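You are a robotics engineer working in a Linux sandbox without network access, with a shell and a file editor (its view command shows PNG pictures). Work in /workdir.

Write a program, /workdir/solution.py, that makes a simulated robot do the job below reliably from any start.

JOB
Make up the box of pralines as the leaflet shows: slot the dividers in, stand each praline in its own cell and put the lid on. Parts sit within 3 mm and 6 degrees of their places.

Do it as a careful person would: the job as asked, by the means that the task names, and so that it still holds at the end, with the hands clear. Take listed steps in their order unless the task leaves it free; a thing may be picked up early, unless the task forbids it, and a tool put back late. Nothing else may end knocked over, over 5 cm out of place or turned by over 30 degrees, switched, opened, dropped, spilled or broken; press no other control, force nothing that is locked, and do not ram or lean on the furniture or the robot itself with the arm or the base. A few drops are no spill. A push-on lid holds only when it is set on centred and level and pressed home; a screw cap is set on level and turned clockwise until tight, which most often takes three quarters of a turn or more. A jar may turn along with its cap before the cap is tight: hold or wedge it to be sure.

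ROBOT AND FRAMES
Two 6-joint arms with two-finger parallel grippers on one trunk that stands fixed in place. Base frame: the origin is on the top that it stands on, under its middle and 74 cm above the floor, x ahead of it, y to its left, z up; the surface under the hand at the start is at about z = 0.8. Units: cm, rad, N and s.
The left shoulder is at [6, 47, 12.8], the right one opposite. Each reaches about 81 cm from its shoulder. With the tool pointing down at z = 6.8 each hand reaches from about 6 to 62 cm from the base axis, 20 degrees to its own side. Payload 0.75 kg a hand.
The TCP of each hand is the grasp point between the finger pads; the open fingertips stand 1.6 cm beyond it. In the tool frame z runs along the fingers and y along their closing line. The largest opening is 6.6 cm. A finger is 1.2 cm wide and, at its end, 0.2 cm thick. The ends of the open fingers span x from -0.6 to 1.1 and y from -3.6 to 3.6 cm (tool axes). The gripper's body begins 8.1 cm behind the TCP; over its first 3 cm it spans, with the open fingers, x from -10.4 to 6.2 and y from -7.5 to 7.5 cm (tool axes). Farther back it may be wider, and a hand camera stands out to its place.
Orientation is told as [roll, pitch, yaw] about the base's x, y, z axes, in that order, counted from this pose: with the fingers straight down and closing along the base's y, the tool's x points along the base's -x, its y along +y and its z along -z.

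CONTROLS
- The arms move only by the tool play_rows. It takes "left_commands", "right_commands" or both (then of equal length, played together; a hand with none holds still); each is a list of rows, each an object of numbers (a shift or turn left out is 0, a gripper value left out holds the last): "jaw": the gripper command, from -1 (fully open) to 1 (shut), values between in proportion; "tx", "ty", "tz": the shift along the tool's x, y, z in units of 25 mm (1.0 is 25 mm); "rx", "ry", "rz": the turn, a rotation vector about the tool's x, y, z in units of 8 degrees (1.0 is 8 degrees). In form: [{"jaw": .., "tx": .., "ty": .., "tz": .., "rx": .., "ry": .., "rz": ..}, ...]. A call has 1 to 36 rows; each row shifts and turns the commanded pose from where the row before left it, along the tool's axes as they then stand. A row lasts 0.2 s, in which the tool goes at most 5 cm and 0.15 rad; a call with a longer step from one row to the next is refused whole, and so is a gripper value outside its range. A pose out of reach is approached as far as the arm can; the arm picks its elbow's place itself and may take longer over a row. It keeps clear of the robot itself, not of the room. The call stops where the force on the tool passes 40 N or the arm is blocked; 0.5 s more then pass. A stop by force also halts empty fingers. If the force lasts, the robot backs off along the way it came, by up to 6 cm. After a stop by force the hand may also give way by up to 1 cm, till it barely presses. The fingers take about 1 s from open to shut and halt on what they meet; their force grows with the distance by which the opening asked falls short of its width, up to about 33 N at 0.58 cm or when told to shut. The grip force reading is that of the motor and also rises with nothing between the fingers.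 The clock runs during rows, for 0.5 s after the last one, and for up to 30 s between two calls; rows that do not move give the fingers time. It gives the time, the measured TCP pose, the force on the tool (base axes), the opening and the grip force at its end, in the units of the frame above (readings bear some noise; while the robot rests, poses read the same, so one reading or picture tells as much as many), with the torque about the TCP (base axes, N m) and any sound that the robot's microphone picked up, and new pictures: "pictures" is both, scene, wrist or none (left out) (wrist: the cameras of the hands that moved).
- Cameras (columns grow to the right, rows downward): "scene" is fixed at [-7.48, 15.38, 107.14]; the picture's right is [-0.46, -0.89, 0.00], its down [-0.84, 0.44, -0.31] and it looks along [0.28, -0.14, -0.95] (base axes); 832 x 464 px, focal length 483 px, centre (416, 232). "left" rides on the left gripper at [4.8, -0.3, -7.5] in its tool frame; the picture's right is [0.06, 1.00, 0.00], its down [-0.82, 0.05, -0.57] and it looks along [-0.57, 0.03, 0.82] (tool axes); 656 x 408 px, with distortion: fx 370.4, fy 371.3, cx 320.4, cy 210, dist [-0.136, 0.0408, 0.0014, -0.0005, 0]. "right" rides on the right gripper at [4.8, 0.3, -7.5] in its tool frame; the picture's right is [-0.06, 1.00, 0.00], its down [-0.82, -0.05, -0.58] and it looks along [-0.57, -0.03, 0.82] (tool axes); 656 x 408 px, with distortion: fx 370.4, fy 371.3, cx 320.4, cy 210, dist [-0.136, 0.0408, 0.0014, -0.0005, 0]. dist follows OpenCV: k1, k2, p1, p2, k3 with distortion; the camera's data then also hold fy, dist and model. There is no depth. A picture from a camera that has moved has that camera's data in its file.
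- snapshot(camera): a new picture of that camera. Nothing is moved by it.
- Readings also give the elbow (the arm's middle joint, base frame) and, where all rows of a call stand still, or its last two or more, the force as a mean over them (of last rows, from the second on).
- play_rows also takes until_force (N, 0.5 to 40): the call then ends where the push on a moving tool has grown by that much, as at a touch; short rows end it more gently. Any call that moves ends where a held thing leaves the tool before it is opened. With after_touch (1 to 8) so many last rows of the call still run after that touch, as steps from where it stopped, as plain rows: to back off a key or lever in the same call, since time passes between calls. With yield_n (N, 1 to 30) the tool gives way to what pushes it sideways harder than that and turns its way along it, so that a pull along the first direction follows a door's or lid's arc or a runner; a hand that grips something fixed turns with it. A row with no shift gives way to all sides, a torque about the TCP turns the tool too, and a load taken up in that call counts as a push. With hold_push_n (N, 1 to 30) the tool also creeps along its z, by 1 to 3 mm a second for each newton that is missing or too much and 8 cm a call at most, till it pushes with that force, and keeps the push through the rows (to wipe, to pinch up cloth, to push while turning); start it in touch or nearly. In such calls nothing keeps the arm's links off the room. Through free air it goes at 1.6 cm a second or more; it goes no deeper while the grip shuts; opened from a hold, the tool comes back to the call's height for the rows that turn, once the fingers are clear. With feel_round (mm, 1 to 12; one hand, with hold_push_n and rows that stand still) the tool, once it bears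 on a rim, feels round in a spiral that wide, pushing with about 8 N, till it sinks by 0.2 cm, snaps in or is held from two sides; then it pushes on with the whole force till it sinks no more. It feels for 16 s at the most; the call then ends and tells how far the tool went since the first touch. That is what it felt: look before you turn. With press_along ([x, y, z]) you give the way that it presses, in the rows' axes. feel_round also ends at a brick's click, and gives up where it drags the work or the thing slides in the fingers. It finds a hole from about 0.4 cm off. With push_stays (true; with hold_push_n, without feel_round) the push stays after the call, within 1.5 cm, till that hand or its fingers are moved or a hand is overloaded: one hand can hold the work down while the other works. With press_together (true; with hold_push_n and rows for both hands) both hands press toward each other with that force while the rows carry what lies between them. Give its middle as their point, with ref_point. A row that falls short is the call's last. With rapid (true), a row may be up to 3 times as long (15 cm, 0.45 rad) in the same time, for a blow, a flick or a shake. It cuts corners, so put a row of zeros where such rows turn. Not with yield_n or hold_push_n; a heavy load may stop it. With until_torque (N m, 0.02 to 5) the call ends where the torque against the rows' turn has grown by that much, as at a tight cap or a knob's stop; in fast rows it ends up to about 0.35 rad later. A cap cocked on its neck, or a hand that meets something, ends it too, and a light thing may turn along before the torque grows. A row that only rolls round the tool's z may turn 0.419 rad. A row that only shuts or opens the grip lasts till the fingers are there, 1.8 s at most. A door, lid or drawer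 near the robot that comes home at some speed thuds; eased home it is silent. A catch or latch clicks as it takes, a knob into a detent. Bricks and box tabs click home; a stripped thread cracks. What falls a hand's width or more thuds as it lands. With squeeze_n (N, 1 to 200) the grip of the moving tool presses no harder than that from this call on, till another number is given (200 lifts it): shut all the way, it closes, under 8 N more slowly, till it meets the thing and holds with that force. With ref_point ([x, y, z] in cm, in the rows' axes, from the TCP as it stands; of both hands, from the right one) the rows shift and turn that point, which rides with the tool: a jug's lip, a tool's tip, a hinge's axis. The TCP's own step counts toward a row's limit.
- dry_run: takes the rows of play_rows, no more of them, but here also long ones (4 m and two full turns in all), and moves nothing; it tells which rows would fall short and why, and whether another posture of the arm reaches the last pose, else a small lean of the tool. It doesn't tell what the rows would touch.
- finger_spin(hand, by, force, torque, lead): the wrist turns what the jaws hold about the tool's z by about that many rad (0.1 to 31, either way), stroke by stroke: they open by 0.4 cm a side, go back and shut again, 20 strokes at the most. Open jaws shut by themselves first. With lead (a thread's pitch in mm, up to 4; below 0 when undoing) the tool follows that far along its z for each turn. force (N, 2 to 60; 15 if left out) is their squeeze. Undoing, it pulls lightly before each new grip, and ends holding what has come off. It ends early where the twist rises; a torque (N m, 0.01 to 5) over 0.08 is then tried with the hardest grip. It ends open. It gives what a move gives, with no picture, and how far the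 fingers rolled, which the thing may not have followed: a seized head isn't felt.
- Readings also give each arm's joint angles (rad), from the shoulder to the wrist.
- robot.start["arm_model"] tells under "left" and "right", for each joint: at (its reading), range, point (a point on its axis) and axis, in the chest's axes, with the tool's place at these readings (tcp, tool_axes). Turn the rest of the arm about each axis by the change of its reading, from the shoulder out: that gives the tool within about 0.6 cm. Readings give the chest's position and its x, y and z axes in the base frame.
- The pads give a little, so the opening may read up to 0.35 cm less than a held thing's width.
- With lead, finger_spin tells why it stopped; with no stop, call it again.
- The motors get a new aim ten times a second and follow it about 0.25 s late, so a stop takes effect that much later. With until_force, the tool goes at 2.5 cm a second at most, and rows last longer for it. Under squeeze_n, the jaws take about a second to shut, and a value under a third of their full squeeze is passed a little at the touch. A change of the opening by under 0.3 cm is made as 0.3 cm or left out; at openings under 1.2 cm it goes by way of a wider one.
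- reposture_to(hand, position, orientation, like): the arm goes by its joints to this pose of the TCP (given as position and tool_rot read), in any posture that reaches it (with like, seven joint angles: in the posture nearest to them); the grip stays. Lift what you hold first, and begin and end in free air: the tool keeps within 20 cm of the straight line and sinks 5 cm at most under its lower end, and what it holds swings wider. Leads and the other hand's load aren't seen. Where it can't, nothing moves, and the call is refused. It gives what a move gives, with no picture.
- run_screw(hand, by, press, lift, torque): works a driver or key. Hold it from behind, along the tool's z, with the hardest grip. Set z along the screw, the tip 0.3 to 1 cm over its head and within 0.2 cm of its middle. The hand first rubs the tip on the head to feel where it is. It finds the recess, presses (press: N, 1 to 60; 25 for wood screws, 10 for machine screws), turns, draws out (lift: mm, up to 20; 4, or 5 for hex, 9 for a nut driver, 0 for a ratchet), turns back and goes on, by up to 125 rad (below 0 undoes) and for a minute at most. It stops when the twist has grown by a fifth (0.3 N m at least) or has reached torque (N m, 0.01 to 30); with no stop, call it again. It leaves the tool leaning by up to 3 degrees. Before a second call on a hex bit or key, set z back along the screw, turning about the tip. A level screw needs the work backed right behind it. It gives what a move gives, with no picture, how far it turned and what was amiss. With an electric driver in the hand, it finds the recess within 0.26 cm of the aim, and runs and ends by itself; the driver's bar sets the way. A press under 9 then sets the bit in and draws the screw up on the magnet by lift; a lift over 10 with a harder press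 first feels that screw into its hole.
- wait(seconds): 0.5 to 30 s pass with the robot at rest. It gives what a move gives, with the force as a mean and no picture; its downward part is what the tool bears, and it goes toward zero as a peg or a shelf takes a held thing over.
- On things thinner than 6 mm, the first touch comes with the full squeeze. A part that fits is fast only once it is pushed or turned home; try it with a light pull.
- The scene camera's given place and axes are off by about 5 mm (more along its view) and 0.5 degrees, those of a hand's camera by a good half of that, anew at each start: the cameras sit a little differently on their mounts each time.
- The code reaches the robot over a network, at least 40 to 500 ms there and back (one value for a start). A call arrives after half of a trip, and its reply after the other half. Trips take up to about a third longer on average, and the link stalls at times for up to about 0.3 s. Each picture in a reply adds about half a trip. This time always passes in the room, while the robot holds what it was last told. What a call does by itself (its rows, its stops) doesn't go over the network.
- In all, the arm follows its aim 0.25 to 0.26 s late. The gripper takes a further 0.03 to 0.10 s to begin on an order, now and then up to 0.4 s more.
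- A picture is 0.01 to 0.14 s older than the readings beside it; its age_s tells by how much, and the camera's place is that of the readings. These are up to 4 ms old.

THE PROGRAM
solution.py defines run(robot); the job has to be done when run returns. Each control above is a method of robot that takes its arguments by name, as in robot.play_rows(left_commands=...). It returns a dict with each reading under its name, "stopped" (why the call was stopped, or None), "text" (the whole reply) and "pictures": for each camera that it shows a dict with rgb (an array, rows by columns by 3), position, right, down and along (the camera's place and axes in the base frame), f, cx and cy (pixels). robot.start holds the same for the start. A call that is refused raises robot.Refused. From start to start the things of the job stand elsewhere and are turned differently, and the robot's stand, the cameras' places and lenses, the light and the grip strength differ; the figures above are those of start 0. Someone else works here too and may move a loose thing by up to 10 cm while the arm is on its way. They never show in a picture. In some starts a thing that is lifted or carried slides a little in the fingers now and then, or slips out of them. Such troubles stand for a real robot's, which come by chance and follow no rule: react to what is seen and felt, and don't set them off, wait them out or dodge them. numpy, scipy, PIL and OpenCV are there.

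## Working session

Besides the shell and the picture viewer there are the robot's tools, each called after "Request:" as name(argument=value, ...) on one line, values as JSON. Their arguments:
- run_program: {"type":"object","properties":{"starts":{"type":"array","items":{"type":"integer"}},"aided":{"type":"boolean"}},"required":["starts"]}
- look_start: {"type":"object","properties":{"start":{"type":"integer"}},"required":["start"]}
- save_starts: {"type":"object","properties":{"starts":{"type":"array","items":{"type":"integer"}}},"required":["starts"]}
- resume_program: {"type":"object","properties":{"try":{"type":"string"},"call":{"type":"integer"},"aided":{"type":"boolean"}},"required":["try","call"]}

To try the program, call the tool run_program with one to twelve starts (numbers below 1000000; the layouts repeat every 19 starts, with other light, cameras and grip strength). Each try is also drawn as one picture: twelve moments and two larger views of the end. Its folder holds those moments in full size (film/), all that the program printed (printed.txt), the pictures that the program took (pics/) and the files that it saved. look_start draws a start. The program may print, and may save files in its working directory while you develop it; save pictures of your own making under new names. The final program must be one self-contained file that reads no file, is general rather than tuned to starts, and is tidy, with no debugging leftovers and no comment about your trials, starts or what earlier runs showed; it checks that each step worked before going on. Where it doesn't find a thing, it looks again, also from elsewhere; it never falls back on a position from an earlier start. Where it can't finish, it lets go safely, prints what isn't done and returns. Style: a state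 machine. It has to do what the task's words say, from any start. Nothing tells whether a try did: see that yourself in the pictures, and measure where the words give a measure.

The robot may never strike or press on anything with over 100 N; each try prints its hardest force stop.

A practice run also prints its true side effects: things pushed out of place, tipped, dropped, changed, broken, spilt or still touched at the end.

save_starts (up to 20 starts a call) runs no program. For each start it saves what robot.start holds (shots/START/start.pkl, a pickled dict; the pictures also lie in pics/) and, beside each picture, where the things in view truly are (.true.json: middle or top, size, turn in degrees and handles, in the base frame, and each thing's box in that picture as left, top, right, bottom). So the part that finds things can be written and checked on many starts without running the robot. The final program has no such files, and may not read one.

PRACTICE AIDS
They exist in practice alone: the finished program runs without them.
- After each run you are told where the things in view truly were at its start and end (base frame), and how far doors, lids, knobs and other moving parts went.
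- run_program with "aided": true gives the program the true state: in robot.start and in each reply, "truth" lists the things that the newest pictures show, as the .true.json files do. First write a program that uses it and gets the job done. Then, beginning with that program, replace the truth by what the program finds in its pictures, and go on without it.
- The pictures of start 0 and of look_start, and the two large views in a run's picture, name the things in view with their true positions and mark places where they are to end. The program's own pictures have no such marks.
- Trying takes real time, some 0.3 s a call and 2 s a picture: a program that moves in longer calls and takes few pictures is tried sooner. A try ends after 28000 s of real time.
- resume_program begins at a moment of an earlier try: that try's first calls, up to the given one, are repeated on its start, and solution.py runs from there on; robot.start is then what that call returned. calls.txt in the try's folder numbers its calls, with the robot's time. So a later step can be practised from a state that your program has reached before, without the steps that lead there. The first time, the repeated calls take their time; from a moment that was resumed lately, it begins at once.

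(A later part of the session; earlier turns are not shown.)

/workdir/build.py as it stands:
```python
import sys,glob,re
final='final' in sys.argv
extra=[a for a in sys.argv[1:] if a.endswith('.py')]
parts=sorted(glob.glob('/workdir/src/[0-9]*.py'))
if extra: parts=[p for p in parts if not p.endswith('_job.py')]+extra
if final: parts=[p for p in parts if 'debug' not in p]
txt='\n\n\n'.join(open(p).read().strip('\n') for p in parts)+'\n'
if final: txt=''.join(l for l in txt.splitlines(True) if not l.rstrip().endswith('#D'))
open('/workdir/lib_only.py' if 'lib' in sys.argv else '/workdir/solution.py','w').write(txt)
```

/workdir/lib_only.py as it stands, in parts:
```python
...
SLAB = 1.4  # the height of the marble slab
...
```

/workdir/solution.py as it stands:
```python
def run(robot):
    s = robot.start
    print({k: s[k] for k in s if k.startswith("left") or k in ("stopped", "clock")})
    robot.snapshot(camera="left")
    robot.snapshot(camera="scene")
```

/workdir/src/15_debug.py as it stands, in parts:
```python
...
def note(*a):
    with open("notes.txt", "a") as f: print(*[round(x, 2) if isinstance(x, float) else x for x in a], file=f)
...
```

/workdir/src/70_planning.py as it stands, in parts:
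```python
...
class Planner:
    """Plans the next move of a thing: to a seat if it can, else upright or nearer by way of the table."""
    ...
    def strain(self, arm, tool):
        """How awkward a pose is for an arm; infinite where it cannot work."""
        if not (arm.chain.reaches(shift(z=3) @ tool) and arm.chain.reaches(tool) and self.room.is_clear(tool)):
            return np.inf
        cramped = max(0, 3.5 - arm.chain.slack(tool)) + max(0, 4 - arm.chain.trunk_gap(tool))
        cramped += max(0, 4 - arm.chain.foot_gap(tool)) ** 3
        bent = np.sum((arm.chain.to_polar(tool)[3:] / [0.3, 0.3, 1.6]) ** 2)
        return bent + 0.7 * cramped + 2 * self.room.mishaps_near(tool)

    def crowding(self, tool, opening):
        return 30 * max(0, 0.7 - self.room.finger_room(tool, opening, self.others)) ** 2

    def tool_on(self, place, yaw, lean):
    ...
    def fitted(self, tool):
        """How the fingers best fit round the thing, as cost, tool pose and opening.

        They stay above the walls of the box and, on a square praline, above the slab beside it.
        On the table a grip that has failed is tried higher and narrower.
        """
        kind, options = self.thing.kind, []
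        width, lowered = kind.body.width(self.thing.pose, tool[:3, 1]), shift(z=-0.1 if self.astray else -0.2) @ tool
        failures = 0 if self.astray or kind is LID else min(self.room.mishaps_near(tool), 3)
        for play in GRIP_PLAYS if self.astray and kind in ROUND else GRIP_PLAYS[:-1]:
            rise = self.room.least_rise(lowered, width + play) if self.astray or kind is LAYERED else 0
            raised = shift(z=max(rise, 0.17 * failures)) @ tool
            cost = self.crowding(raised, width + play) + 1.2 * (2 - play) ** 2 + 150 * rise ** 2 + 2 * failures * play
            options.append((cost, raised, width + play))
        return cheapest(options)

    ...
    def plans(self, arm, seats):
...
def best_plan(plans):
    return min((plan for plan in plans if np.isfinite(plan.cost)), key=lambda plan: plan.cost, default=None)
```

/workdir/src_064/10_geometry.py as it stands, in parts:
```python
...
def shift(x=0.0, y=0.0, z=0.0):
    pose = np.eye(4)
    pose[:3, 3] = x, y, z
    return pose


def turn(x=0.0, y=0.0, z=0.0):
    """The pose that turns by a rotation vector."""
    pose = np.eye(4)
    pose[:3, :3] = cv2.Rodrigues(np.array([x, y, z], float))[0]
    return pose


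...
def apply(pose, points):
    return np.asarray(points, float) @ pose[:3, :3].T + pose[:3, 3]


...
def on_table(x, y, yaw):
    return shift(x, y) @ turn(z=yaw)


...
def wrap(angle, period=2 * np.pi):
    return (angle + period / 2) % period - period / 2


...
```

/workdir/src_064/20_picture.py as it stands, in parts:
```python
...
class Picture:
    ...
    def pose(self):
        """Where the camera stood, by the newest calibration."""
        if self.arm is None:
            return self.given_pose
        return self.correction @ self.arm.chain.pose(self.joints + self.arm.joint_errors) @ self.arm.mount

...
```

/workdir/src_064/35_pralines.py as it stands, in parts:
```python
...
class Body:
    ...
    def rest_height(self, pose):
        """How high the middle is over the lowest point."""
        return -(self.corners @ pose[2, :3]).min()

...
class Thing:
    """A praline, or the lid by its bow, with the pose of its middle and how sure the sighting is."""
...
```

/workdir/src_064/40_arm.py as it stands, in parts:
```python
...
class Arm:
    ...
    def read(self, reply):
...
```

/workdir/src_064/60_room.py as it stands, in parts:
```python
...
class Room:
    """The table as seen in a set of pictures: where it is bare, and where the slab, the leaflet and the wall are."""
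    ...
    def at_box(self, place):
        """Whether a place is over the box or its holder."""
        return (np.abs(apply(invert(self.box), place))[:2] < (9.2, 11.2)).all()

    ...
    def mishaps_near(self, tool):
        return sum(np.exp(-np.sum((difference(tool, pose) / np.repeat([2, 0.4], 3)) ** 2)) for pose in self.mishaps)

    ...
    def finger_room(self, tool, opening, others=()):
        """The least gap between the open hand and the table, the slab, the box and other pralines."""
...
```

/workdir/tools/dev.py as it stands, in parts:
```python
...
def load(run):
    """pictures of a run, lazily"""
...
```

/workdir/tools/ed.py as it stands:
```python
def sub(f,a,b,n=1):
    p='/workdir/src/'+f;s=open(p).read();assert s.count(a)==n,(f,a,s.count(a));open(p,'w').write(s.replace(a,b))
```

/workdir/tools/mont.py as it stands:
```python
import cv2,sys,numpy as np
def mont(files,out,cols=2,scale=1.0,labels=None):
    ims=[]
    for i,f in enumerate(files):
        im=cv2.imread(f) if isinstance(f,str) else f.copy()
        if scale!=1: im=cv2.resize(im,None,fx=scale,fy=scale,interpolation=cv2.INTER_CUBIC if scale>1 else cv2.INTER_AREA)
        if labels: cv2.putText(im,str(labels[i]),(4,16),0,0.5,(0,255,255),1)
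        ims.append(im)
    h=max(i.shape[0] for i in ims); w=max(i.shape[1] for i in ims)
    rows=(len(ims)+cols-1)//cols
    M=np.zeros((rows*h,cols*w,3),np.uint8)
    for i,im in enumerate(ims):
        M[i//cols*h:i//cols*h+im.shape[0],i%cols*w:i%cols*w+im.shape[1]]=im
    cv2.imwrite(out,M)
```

Request:
resume_program(try="064_start190002", call=453)

```text
start 190002: the program ran to its end; ended at 1069 s after 2 calls; force stops 1, the hardest at 40 N; side effects: praline short2 is still touched; picture: runs/070_start190002/film.png
truly, at the start (base frame, cm): long divider middle [20.9, 36.0, 1.7], turned -90.0 degrees; long divider middle [23.7, 36.0, 1.7], turned -90.0 degrees; short divider middle [26.5, 36.0, 1.7], turned -90.0 degrees; short divider middle [29.3, 36.0, 1.7], turned -90.0 degrees; short divider middle [32.1, 36.0, 1.7], turned -90.0 degrees; dark praline middle [49.1, 1.4, 1.2], turned -140.0 degrees; dark praline middle [42.7, -35.0, 1.2], turned 162.0 degrees; dark praline middle [43.4, -9.4, 1.2], turned 29.0 degrees; dark praline middle [35.5, -26.6, 2.6], turned 141.0 degrees; cherry praline middle [35.4, -14.7, 2.7], turned 142.0 degrees; cherry praline middle [19.2, -9.7, 1.3], turned -171.0 degrees; cherry praline middle [12.3, -5.3, 1.3], turned 55.0 degrees; cherry praline middle [12.5, -17.6, 1.3], turned -17.0 degrees; pistachio praline middle [32.0, -6.8, 2.6], turned 147.0 degrees; pistachio praline middle [18.9, -21.5, 1.2], turned 102.0 degrees; layered praline middle [43.9, -2.4, 1.2], turned 8.0 degrees
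truly, at the end (base frame, cm): long divider middle [32.9, 10.0, 2.1], turned -90.0 degrees; long divider middle [28.9, 10.0, 2.1], turned -90.0 degrees; short divider middle [30.9, 6.0, 2.1], turned 0.0 degrees; short divider middle [30.9, 10.1, 2.1], turned 0.0 degrees; short divider middle [30.9, 14.1, 2.1], turned 0.0 degrees; dark praline middle [27.0, 16.0, 2.4], turned -157.0 degrees; dark praline middle [31.1, 12.1, 2.4], turned -168.0 degrees; dark praline middle [35.0, 4.1, 2.4], turned 73.0 degrees; dark praline middle [31.1, 8.0, 2.4], turned 151.0 degrees; cherry praline middle [27.0, 4.1, 2.5], turned 144.0 degrees; cherry praline middle [35.0, 16.1, 2.5], turned 144.0 degrees; cherry praline middle [30.8, 16.2, 2.5], turned 14.0 degrees; cherry praline middle [30.9, 4.0, 2.5], turned -48.0 degrees; pistachio praline middle [27.0, 12.1, 2.4], turned 159.0 degrees; pistachio praline middle [18.9, -21.5, 1.2], turned 102.0 degrees; layered praline middle [43.9, -2.4, 1.2], turned 8.0 degrees
{'stopped': None, 'clock': 1067.8, 'left_position': [27.05, 11.43, 4.17], 'left_tool_rot': [0.077, -0.178, -0.878], 'left_wrist_force': [-0.7, -0.1, 3.7], 'left_mean force': [0.35, -0.69, 3.47], 'left_torque': [0.28, 0.04, 0.0], 'left_opening': 3.07, 'left_grip_force': 0.1, 'left_joint angles': [1.091, 0.25, 0.0, 1.908, -0.152, 0.831, 0.312], 'left_elbow': [12.09, 35.29, 40.4], "left joints allow a turn about the tool's z of": [3.316, -2.618]}
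```

Request:
resume_program(try="064_start190002", call=426)

```text
start 190002: the program ran to its end; ended at 1004 s after 2 calls; force stops 1, the hardest at 40 N; side effects: praline box is still touched; praline long0 is still touched; praline long1 is still touched; praline short2 is still touched; picture: runs/071_start190002/film.png
truly, at the start (base frame, cm): long divider middle [20.9, 36.0, 1.7], turned -90.0 degrees; long divider middle [23.7, 36.0, 1.7], turned -90.0 degrees; short divider middle [26.5, 36.0, 1.7], turned -90.0 degrees; short divider middle [29.3, 36.0, 1.7], turned -90.0 degrees; short divider middle [32.1, 36.0, 1.7], turned -90.0 degrees; dark praline middle [49.1, 1.4, 1.2], turned -140.0 degrees; dark praline middle [42.7, -35.0, 1.2], turned 162.0 degrees; dark praline middle [43.4, -9.4, 1.2], turned 29.0 degrees; dark praline middle [35.5, -26.6, 2.6], turned 141.0 degrees; cherry praline middle [35.4, -14.7, 2.7], turned 142.0 degrees; cherry praline middle [19.2, -9.7, 1.3], turned -171.0 degrees; cherry praline middle [12.3, -5.3, 1.3], turned 55.0 degrees; cherry praline middle [12.5, -17.6, 1.3], turned -17.0 degrees; pistachio praline middle [32.0, -6.8, 2.6], turned 147.0 degrees; pistachio praline middle [18.9, -21.5, 1.2], turned 102.0 degrees; layered praline middle [43.9, -2.4, 1.2], turned 8.0 degrees
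truly, at the end (base frame, cm): long divider middle [32.9, 10.0, 2.1], turned -90.0 degrees; long divider middle [28.9, 10.0, 2.1], turned -90.0 degrees; short divider middle [30.9, 6.0, 2.1], turned 0.0 degrees; short divider middle [30.9, 10.1, 2.1], turned 0.0 degrees; short divider middle [30.9, 14.0, 2.1], turned 0.0 degrees; dark praline middle [27.0, 16.0, 2.4], turned -157.0 degrees; dark praline middle [31.1, 12.1, 2.4], turned -168.0 degrees; dark praline middle [35.0, 4.1, 2.4], turned 73.0 degrees; dark praline middle [31.1, 8.0, 2.4], turned 151.0 degrees; cherry praline middle [27.0, 4.1, 2.5], turned 144.0 degrees; cherry praline middle [35.0, 16.1, 2.5], turned 144.0 degrees; cherry praline middle [30.8, 16.1, 2.5], turned 14.0 degrees; cherry praline middle [30.9, 4.0, 2.5], turned -48.0 degrees; pistachio praline middle [32.0, -6.8, 2.6], turned 147.0 degrees; pistachio praline middle [18.9, -21.5, 1.2], turned 102.0 degrees; layered praline middle [43.9, -2.4, 1.2], turned 8.0 degrees
{'stopped': 'stopped in row 1 (left hand): the force on the tool passed its limit at 40 N (the readings are from after the stop); the commanded pose is now the measured one', 'clock': 1003.3, 'left_position': [31.42, 15.45, 3.83], 'left_tool_rot': [0.08, -0.014, -0.867], 'left_wrist_force': [-2.4, 3.1, 0.2], 'left_mean force': [-0.68, 0.06, 6.65], 'left_torque': [-0.16, 0.03, 0.04], 'left_opening': 2.9, 'left_grip_force': 0.1, 'left_joint angles': [0.934, 0.311, 0.0, 1.815, -0.096, 1.009, 0.115], 'left_elbow': [14.79, 35.09, 39.5], "left joints allow a turn about the tool's z of": [3.142, -2.793]}
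```

```bash
cd /workdir && grep -n -A4 "^def wrap" src/10_geometry.py && cat > /tmp/e.py <<'E'
exec(open('tools/ed.py').read())
sub('70_planning.py','''        kind, options = self.thing.kind, []
        width, lowered = kind.body.width(self.thing.pose, tool[:3, 1]), shift(z=-0.1 if self.astray else -0.2) @ tool
''','''        kind, pose, options = self.thing.kind, self.thing.pose, []
        width, height_error = kind.body.width(pose, tool[:3, 1]), wrap(pose[2, 3] - kind.body.rest_height(pose), SLAB)
        lowered = shift(z=-0.1 if self.astray else -0.2 - np.clip(height_error, -0.2, 0.2)) @ tool
''')
E
python /tmp/e.py; python build.py lib; ls tools; sed -n 1,60p tools/held.py
```

```text
86:def wrap(angle, period=2 * np.pi):
87-    return (angle + period / 2) % period - period / 2
88-
89-
90-def unit(vectors):
appr.py
cells.py
centr.py
centr2.py
centr3.py
ch.py
crop.py
crops.py
dev.py
divlog.py
divside.py
ed.py
ends.py
endviews.py
full.py
held.py
kin.py
lib0.py
lint.py
logs.py
meas.py
mont.py
paths.py
peeks.py
plot.py
pm.py
pral.py
probe.py
puts.py
relax.py
replay17.py
seat.py
seat2.py
seat3.py
slots.py
spots.py
t53.py
t54.py
tr.py
trial_slip.py
trials.py
truth5354.py
vis.py
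exec(open('/workdir/tools/dev.py').read())
st,log,get=load(sys.argv[1]); ims=[]
I=[i for i,l in enumerate(log) if 'tool' in l['extra'] and l['cam']=='right'][int(sys.argv[2]):int(sys.argv[3])]
for i in I:
    p=get(i);e=p.extra;dv=DIVIDERS[e['k']];S=3
    out=apply(e['box']@e['div'],np.array([(0,y*dv.half_length,z) for y,z in((-1,0),(1,0),(1,1.8),(-1,1.8))]))
    px=p.project(out);c=px.mean(0).round().astype(int);o=c-[100,70]
    im=cv2.resize(bgr(p)[o[1]:o[1]+140,o[0]:o[0]+200],None,fx=S,fy=S,interpolation=cv2.INTER_CUBIC)
    cv2.polylines(im,[((px-o+.5)*S).round().astype(np.int32)],True,(255,255,0),1)
    ims.append(im[::-1,::-1].copy())
    print(i,[(t['centre'],t['yaw'],t['tilt']) for t in p.truth if 'divider' in t['name'] and t['centre'][2]>2.6],apply(e['div'],np.array([0,0,.9])),(e['tool']@TIPS)[:3,3])
mont(ims,'/workdir/v/held.png',3,1,I)
```

```bash
cd /workdir && cat tools/dev.py | head -n 50; sed -n 1,25p tools/replay17.py; grep -n "MAP" src/20_picture.py | head
```

```text
import sys,glob,pickle,time,os
sys.path.insert(0,'/workdir/tools')
for _p in sorted(glob.glob('/workdir/src/[0-9]*.py')):
    exec(compile(open(_p).read(),_p,'exec'))
from mont import mont
np.set_printoptions(suppress=True,linewidth=220,precision=2)
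class FakeRobot:
    def __init__(s,st): s.start=st
def survey(n):
    st,rk,log=pickle.load(open(f'/workdir/runs/005_start{n}/log.pkl','rb'));rb=FakeRobot(st)
    arms={c:Arm(rb,c) for c in('left','right')};pics=[]
    for l in log:
        a=arms.get(l['cam'])
        if a:a.read(l['read'])
        p=Picture(l['pic'],a);p.tag=l['tag'];p.truth=l['truth'];pics.append(p)
    return st,rk,arms,pics
def bgr(pic,g=.7): return np.ascontiguousarray((255*(np.clip(pic.rgb[...,::-1],0,255)/255.)**g).astype(np.uint8))
def dots(im,uv,col=(0,255,0),s=1,r=1):
    for u in uv: cv2.circle(im,tuple(np.round(((u+.5)*s-.5)*8).astype(int)),int(r*8),col,-1,cv2.LINE_AA,3)
    return im
def overlay(pic,shape,pose,s=1):
    im=cv2.resize(bgr(pic),None,fx=s,fy=s,interpolation=cv2.INTER_CUBIC)
    P,D=shape.visible_edges(pic,pose,.2)
    return dots(im,pic.project(apply(pose,P)),s=s,r=.8)[::-1,::-1].copy()
def load(run):
    """pictures of a run, lazily"""
    d=glob.glob(f'/workdir/runs/{run}')[0];st,log=pickle.load(open(d+'/log.pkl','rb'));rb=FakeRobot(st)
    files=sorted(glob.glob(d+'/pics/*.png'),key=lambda f:int(os.path.basename(f).split('_')[0]));files=[f for f in files if not os.path.basename(f).startswith('000')]
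    import copy
    arms={c:Arm(rb,c) for c in('left','right')}
    def get(i,final=False):
        l=log[i];rgb=cv2.imread(files[i])[...,::-1].copy();assert int(rgb.sum())==l['sum'],(files[i],len(files),len(log))
        a=None
        if l['cam']!='scene':
            a=copy.copy(arms[l['cam']]);m=[x for x in log if x['cam']==l['cam']][-1] if final else l
            a.joints=l['joints'];a.opening=l['opening'];a.joint_errors=m['errors'];a.mount=m['mount']
        p=Picture(dict(l['data'],rgb=rgb),a);p.tag=l['tag'];p.truth=l['truth'];p.extra=l['extra'];p.index=i
        if 'anchor' in l: p.box,p.correction=l['anchor']
        return p
    return st,log,get
def show(run,idx,cols=3,scale=.8,out='/workdir/v/a.png',box=None,g=.8):
    st,log,get=load(run);ims=[]
    for i in idx:
        p=get(i);im=bgr(p,g);im=im[::-1,::-1] if p.arm else im
        if box: im=im[box[1]:box[3],box[0]:box[2]]
        ims.append(np.ascontiguousarray(im))
    mont(ims,out,cols=cols,scale=scale,labels=[f"{i} {log[i]['tag']}" for i in idx])
import sys,json,pickle; sys.path.insert(0,'/workdir')
from lib_only import *
from PIL import Image
st,log=pickle.load(open('/workdir/runs/059_start133017/log.pkl','rb'))
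ref=log[44]; print(ref['tag'],ref['extra'].keys())
class A: pass
def pic(f,l):
    d=json.load(open(f+'.json')); d=d.get('camera',d); d['rgb']=np.array(Image.open(f+'.png').convert('RGB'))
    a=A(); a.joints=l['joints']; a.opening=l['opening']; a.mount=l['mount']
    return Picture({**l['data'],'rgb':d['rgb']},a)
box0=ref['extra']['box']; tool=ref['extra']['tool']; div=DIVIDERS[2]
ims=[]
for n in (139,142,158,161,180,182,200,203,221,241,243,259,276,295,312,337,352,367,394,396):
    p=pic(f'/workdir/runs/058_start133017/pics/{n}_right',ref)
    if n==139:
        p0=pic(f'/workdir/runs/058_start133017/pics/131_right',ref); box0=BoxShape(DIVIDERS[:2]).search(p0,box0,1.5).pose
    b=BoxShape(DIVIDERS[:2]).fit(p,box0,(0.15,0.006),(6,4,3,2))
    f=fit_divider(p,b.pose,DIVIDERS[:2],div,div.in_box,tool,())
    o=to_vector(invert(div.in_box)@f.pose)
    print(n,round(b.share,2),b.agreeing,mm(to_vector(invert(box0)@b.pose)),'| div',round(f.share,2),f.agreeing,mm(o)[1:4],'gap',round(o[2]+abs(o[3])*6.2,2))
def show(p,box,tool,k,pose,out,S=6):
    div=DIVIDERS[k]; scene=BoxShape(DIVIDERS[:k]); scene.edges=[]; scene.divider(div,pose,0.8); scene.hand(tool)
    pts,dirs=scene.visible_edges(p,box,0.12); px=p.project(apply(box,pts))
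    c=p.project(apply(box,pose[:3,3]+[0,0,3])).round().astype(int); x0,y0=c[0]-85,c[1]-55
    im=(255*(p.data['rgb']/255.)**0.45).astype(np.uint8)[y0:y0+110,x0:x0+170]
9:MAP_STEP = 0.25
10:MAP = np.stack(np.meshgrid(np.arange(-10, 70, MAP_STEP), np.arange(-66, 66, MAP_STEP), 0, indexing="ij"), -1)[:, :, 0]
75:        pixels = self.pixels(MAP + height * UP).astype(np.float32)
```

```bash
cd /workdir && cat > tools/slabtest.py <<'E'
exec(open('/workdir/tools/dev.py').read())
st,log,get=load(sys.argv[1])
pics=[get(i,True) for i,l in enumerate(log) if l['tag']=='survey'][:11]
arms=[next(p.arm for p in pics if p.arm.name==n) for n in('left','right')]
for p in pics: p.arm=arms[p.arm.name=='right']
box=next(l['anchor'][0] for l in log if 'anchor' in l)
room=Room(pics,box); bare,known,bulky=room.debug
n,lab=cv2.connectedComponents(bulky.astype(np.uint8))
c=((np.array(eval(sys.argv[2]))-MAP[0,0,:2])/MAP_STEP).astype(int)
(cx,cy),(w,h),ang=cv2.minAreaRect(MAP[lab==lab[c[0],c[1]]][:,:2].astype(np.float32)); print(cx,cy,w,h,ang)
S=on_table(cx,cy,np.radians(ang)); rng=np.random.default_rng(1)
for kind in PRALINES:
  for lying in (0,1):
    out=[]
    for k in range(10 if not lying else 4):
        side=rng.integers(4); E=S@turn(z=side*np.pi/2); half,other=(w/2,h/2) if side%2==0 else (h/2,w/2)
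        R=turn(z=rng.uniform(0,6.3))@turn(x=np.pi/2*lying)
        d=half+kind.body.width(R,E[:3,0])/2+rng.uniform(0,0.3)
        pose=R.copy(); pose[:3,3]=apply(E,np.array([d,rng.uniform(-other,other),kind.body.rest_height(R)]))
        if room.at_box(pose[:3,3]): continue
        t=Thing(kind,pose); seats={c:box@shift(*c,kind.seat_height) for c in PATTERN if PATTERN[c] is kind}
        pl=Planner(room,arms,t,[],4); p=best_plan(q for a in arms for q in pl.plans(a,seats))
        if p is None: out.append('none'); continue
        tool=pose@p.grip
        out.append(f"{room.finger_room(tool,p.opening):.2f}/z{(tool@TIPS)[2,3]:.2f}/o{p.opening:.1f}{'' if p.cell else 'T'}")
    print(kind.name[:4],lying,*out,flush=True)
E
timeout 550 python tools/slabtest.py 067_start190001 "(22,-27)"
```

```text
20.0 -34.0 34.0 20.5 90.0
dark 0 none 1.05/z1.05/o4.8 none none 0.65/z1.05/o4.8 none 0.76/z1.05/o4.8 0.65/z1.05/o4.8 none 0.85/z1.05/o4.8
dark 1 0.05/z1.07/o3.4T 0.01/z1.07/o3.6T -0.50/z1.07/o3.4T none
cher 0 none 1.10/z1.10/o4.8 0.70/z1.10/o4.8 0.72/z1.10/o4.8 0.75/z1.10/o4.8 1.10/z1.10/o4.8 0.94/z1.10/o4.8 0.67/z1.10/o4.8 none 0.92/z1.10/o4.8
cher 1 0.72/z1.08/o4.8T -0.20/z1.02/o5.0T none 0.28/z1.03/o4.2T
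pist 0 1.00/z1.40/o4.8 none none 0.61/z1.40/o4.8 1.40/z1.40/o4.8 none 1.40/z1.40/o4.8 0.56/z1.40/o4.0 0.72/z1.40/o4.8 0.87/z1.40/o4.8
pist 1 0.50/z1.03/o5.1T -0.08/z1.03/o3.4T none 0.60/z1.01/o4.8T
laye 0 0.64/z1.30/o4.3 0.46/z1.30/o2.9 1.06/z1.30/o4.3 0.59/z1.30/o4.3 0.54/z1.30/o2.9 0.48/z1.30/o4.3 1.29/z1.30/o4.3 0.26/z1.30/o2.9 1.30/z1.30/o4.3 1.00/z1.30/o4.3T
laye 1 none 0.03/z0.80/o4.3T 0.46/z0.80/o2.9T 0.56/z0.80/o4.3T
```

```bash
cd /workdir && cat > tools/maps.py <<'E'
exec(open('/workdir/tools/dev.py').read())
ims=[]
for run in sys.argv[1:]:
    st,log,get=load(run)
    pics=[get(i,True) for i,l in enumerate(log) if l['tag']=='survey'][:11]
    arms=[next(p.arm for p in pics if p.arm.name==n) for n in('left','right')]
    for p in pics: p.arm=arms[p.arm.name=='right']
    box=next(l['anchor'][0] for l in log if 'anchor' in l)
    room=Room(pics,box); bare,known,bulky=room.debug
    im=np.zeros((*bare.shape,3),np.uint8); im[known]=(255,255,255); im[bare]=(80,160,80); im[bulky]=(60,60,220)
    ims.append(cv2.resize(im[30:280,20:330][::-1,::-1].copy(),None,fx=1.6,fy=1.6,interpolation=cv2.INTER_NEAREST))
mont(ims,'/workdir/v/a.png',3,1,sys.argv[1:])
E
ls -d runs/06[123]*; python tools/maps.py 067_start190001 067_start190002 $(cd runs; ls -d 063*)
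```

```text
runs/061_start114006
runs/062_start114006
runs/062_start114017
runs/062_start133004
runs/062_start133012
runs/063_start133001
runs/063_start133004
runs/063_start133005
runs/063_start133013
```

View /workdir/v/a.png

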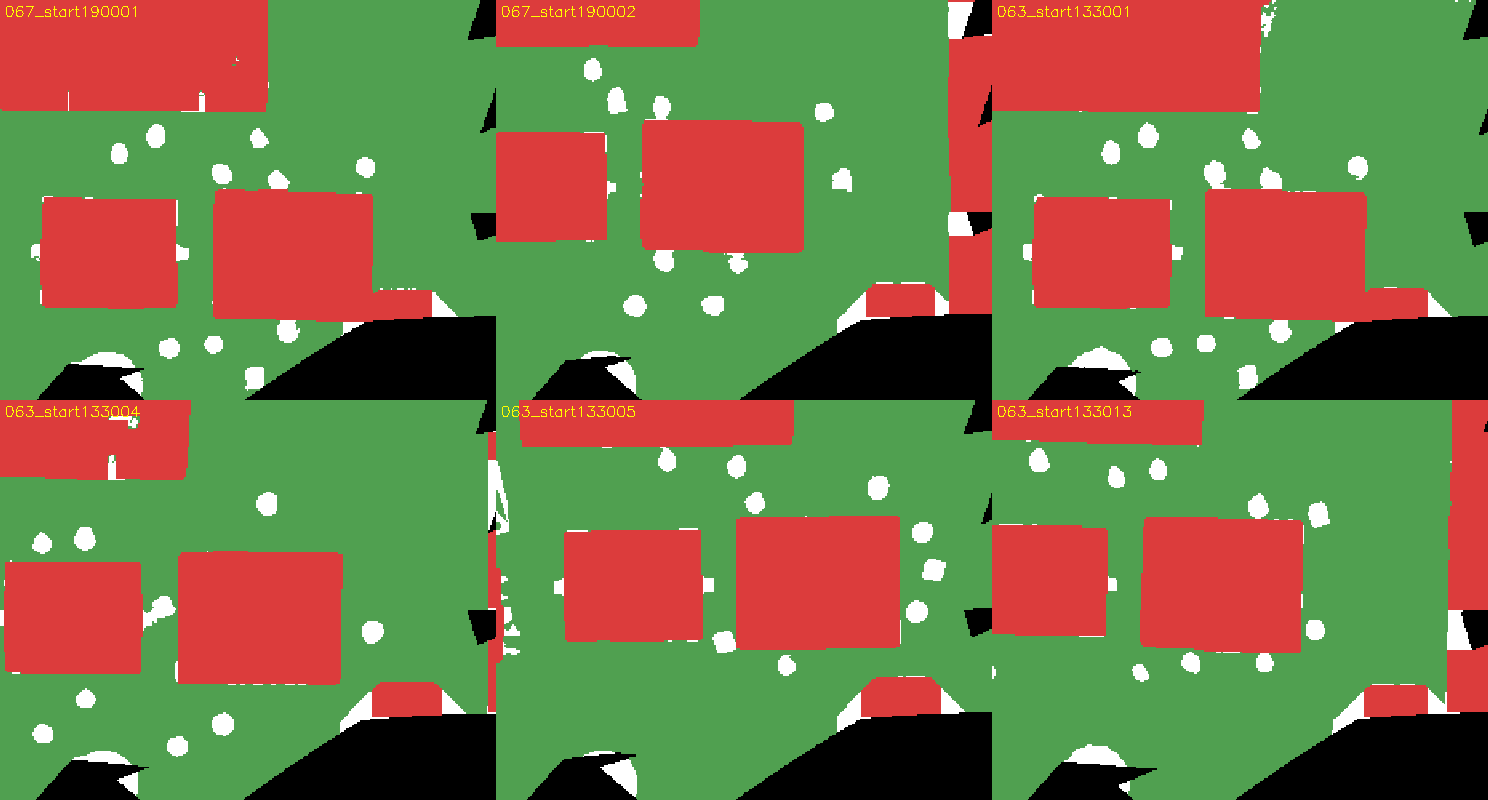

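```bash
cd /workdir && cat > /tmp/e.py <<'E'
exec(open('tools/ed.py').read())
sub('70_planning.py','''        return 30 * max(0, 0.7 - self.room.finger_room(tool, opening, self.others)) ** 2
''','''        """The cost of little room for the fingers; on the table it rises steeply where they would touch something."""
        room = self.room.finger_room(tool, opening, self.others)
        return 30 * max(0, 0.7 - room) ** 2 + (0 if self.astray else 400) * max(0, 0.1 - room)
''')
sub('70_planning.py','''min(self.room.mishaps_near(tool), 3)
''','''self.room.mishaps_near(tool)
''')
sub('70_planning.py','''            raised = shift(z=max(rise, 0.17 * failures)) @ tool
            cost = self.crowding(raised, width + play) + 1.2 * (2 - play) ** 2 + 150 * rise ** 2 + 2 * failures * play
            options.append((cost, raised, width + play))
''','''            raised = shift(z=max(rise, min(0.17 * failures, 0.5))) @ tool
            cost = self.crowding(raised, width + play) + 1.2 * (2 - play) ** 2 + 150 * rise ** 2
            options.append((cost + 2 * failures * (play + failures), raised, width + play))
''')
E
python /tmp/e.py; sed -n 42,72p src/70_planning.py; sed -i 's/range(10 if not lying else 4)/range(6 if not lying else 7)/' tools/slabtest.py; timeout 560 python tools/slabtest.py 067_start190002 "(32,-17)"
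```

```text
        """The cost of little room for the fingers; on the table it rises steeply where they would touch something."""
        room = self.room.finger_room(tool, opening, self.others)
        return 30 * max(0, 0.7 - room) ** 2 + (0 if self.astray else 400) * max(0, 0.1 - room)

    def tool_on(self, place, yaw, lean):
        """The tool with its fingertips on the thing if its middle is at a place."""
        kind = self.thing.kind
        if self.standing:
            return tool_at(place + (kind.grip_height - kind.body.height / 2) * UP, yaw, lean) @ invert(TIPS)
        return tool_at(place, yaw, lean) @ shift(z=0.4) @ invert(TIPS)

    def fitted(self, tool):
        """How the fingers best fit round the thing, as cost, tool pose and opening.

        They stay above the walls of the box and, on a square praline, above the slab beside it.
        On the table a grip that has failed is tried higher and narrower.
        """
        kind, pose, options = self.thing.kind, self.thing.pose, []
        width, height_error = kind.body.width(pose, tool[:3, 1]), wrap(pose[2, 3] - kind.body.rest_height(pose), SLAB)
        lowered = shift(z=-0.1 if self.astray else -0.2 - np.clip(height_error, -0.2, 0.2)) @ tool
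        failures = 0 if self.astray or kind is LID else self.room.mishaps_near(tool)
        for play in GRIP_PLAYS if self.astray and kind in ROUND else GRIP_PLAYS[:-1]:
            rise = self.room.least_rise(lowered, width + play) if self.astray or kind is LAYERED else 0
            raised = shift(z=max(rise, min(0.17 * failures, 0.5))) @ tool
            cost = self.crowding(raised, width + play) + 1.2 * (2 - play) ** 2 + 150 * rise ** 2
            options.append((cost + 2 * failures * (play + failures), raised, width + play))
        return cheapest(options)

    def grips(self, arm, lean):
        """The best grip at a lean for each way in which the thing then tilts: cost, tool pose, opening and tilt."""
        pose, found = self.thing.pose, {}
30.749996185302734 -18.875001907348633 20.499996185302734 25.249996185302734 0.0
dark 0 0.79/z1.05/o4.8 0.49/z1.05/o4.8 0.55/z1.05/o4.8 0.63/z1.05/o4.8 0.52/z1.05/o4.8 0.57/z1.05/o4.8
dark 1 0.64/z1.02/o4.7T 0.59/z1.02/o4.7T 0.65/z1.02/o4.2T 0.09/z0.99/o3.6T 0.70/z1.09/o5.0T 0.62/z1.09/o5.0T 0.55/z1.07/o4.8T
cher 0 1.00/z1.10/o4.8 0.89/z1.10/o4.8 0.57/z1.10/o4.8 0.70/z1.10/o4.8 0.45/z1.10/o4.8 0.88/z1.10/o4.8
cher 1 0.26/z1.10/o3.6T 0.34/z1.05/o4.0T 0.67/z1.02/o4.9T 0.65/z1.03/o4.9T 0.80/z1.03/o4.5T 0.58/z1.08/o5.0T 0.80/z1.03/o5.0T
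pist 0 0.82/z1.40/o4.8 0.49/z1.40/o4.8 0.64/z1.40/o4.8 0.73/z1.40/o4.8 1.07/z1.40/o4.8 0.71/z1.40/o4.8
pist 1 0.59/z1.01/o4.8T 0.14/z0.99/o4.3T 0.08/z1.08/o3.7T 0.27/z1.01/o3.7T 0.44/z1.06/o4.0T 0.74/z0.98/o4.8T 0.78/z1.01/o4.8T
laye 0 0.37/z1.30/o2.9 0.95/z1.30/o4.3 0.53/z1.30/o4.3 0.85/z1.30/o4.3 0.26/z1.30/o2.9 0.47/z1.30/o4.3
laye 1 0.51/z0.85/o4.3T 0.10/z1.10/o2.9T 0.57/z0.80/o4.3T 0.48/z0.87/o4.3T 0.10/z1.23/o2.9T 0.48/z0.79/o4.3T 0.25/z1.10/o2.9T
```

```bash
cd /workdir && python build.py final && python tools/lint.py && cp solution.py solution_072.py && rm -rf src_072 && cp -r src src_072 && grep -c "#D\|note(" solution.py; df -h /workdir | tail -n 1
```

```text
once: ['run']
undefined: set()
attrs never read: {'state'}
longest [119, 120, 120, 120, 120] 0
0
/dev/vda        252G   14G   68G  17% /
```

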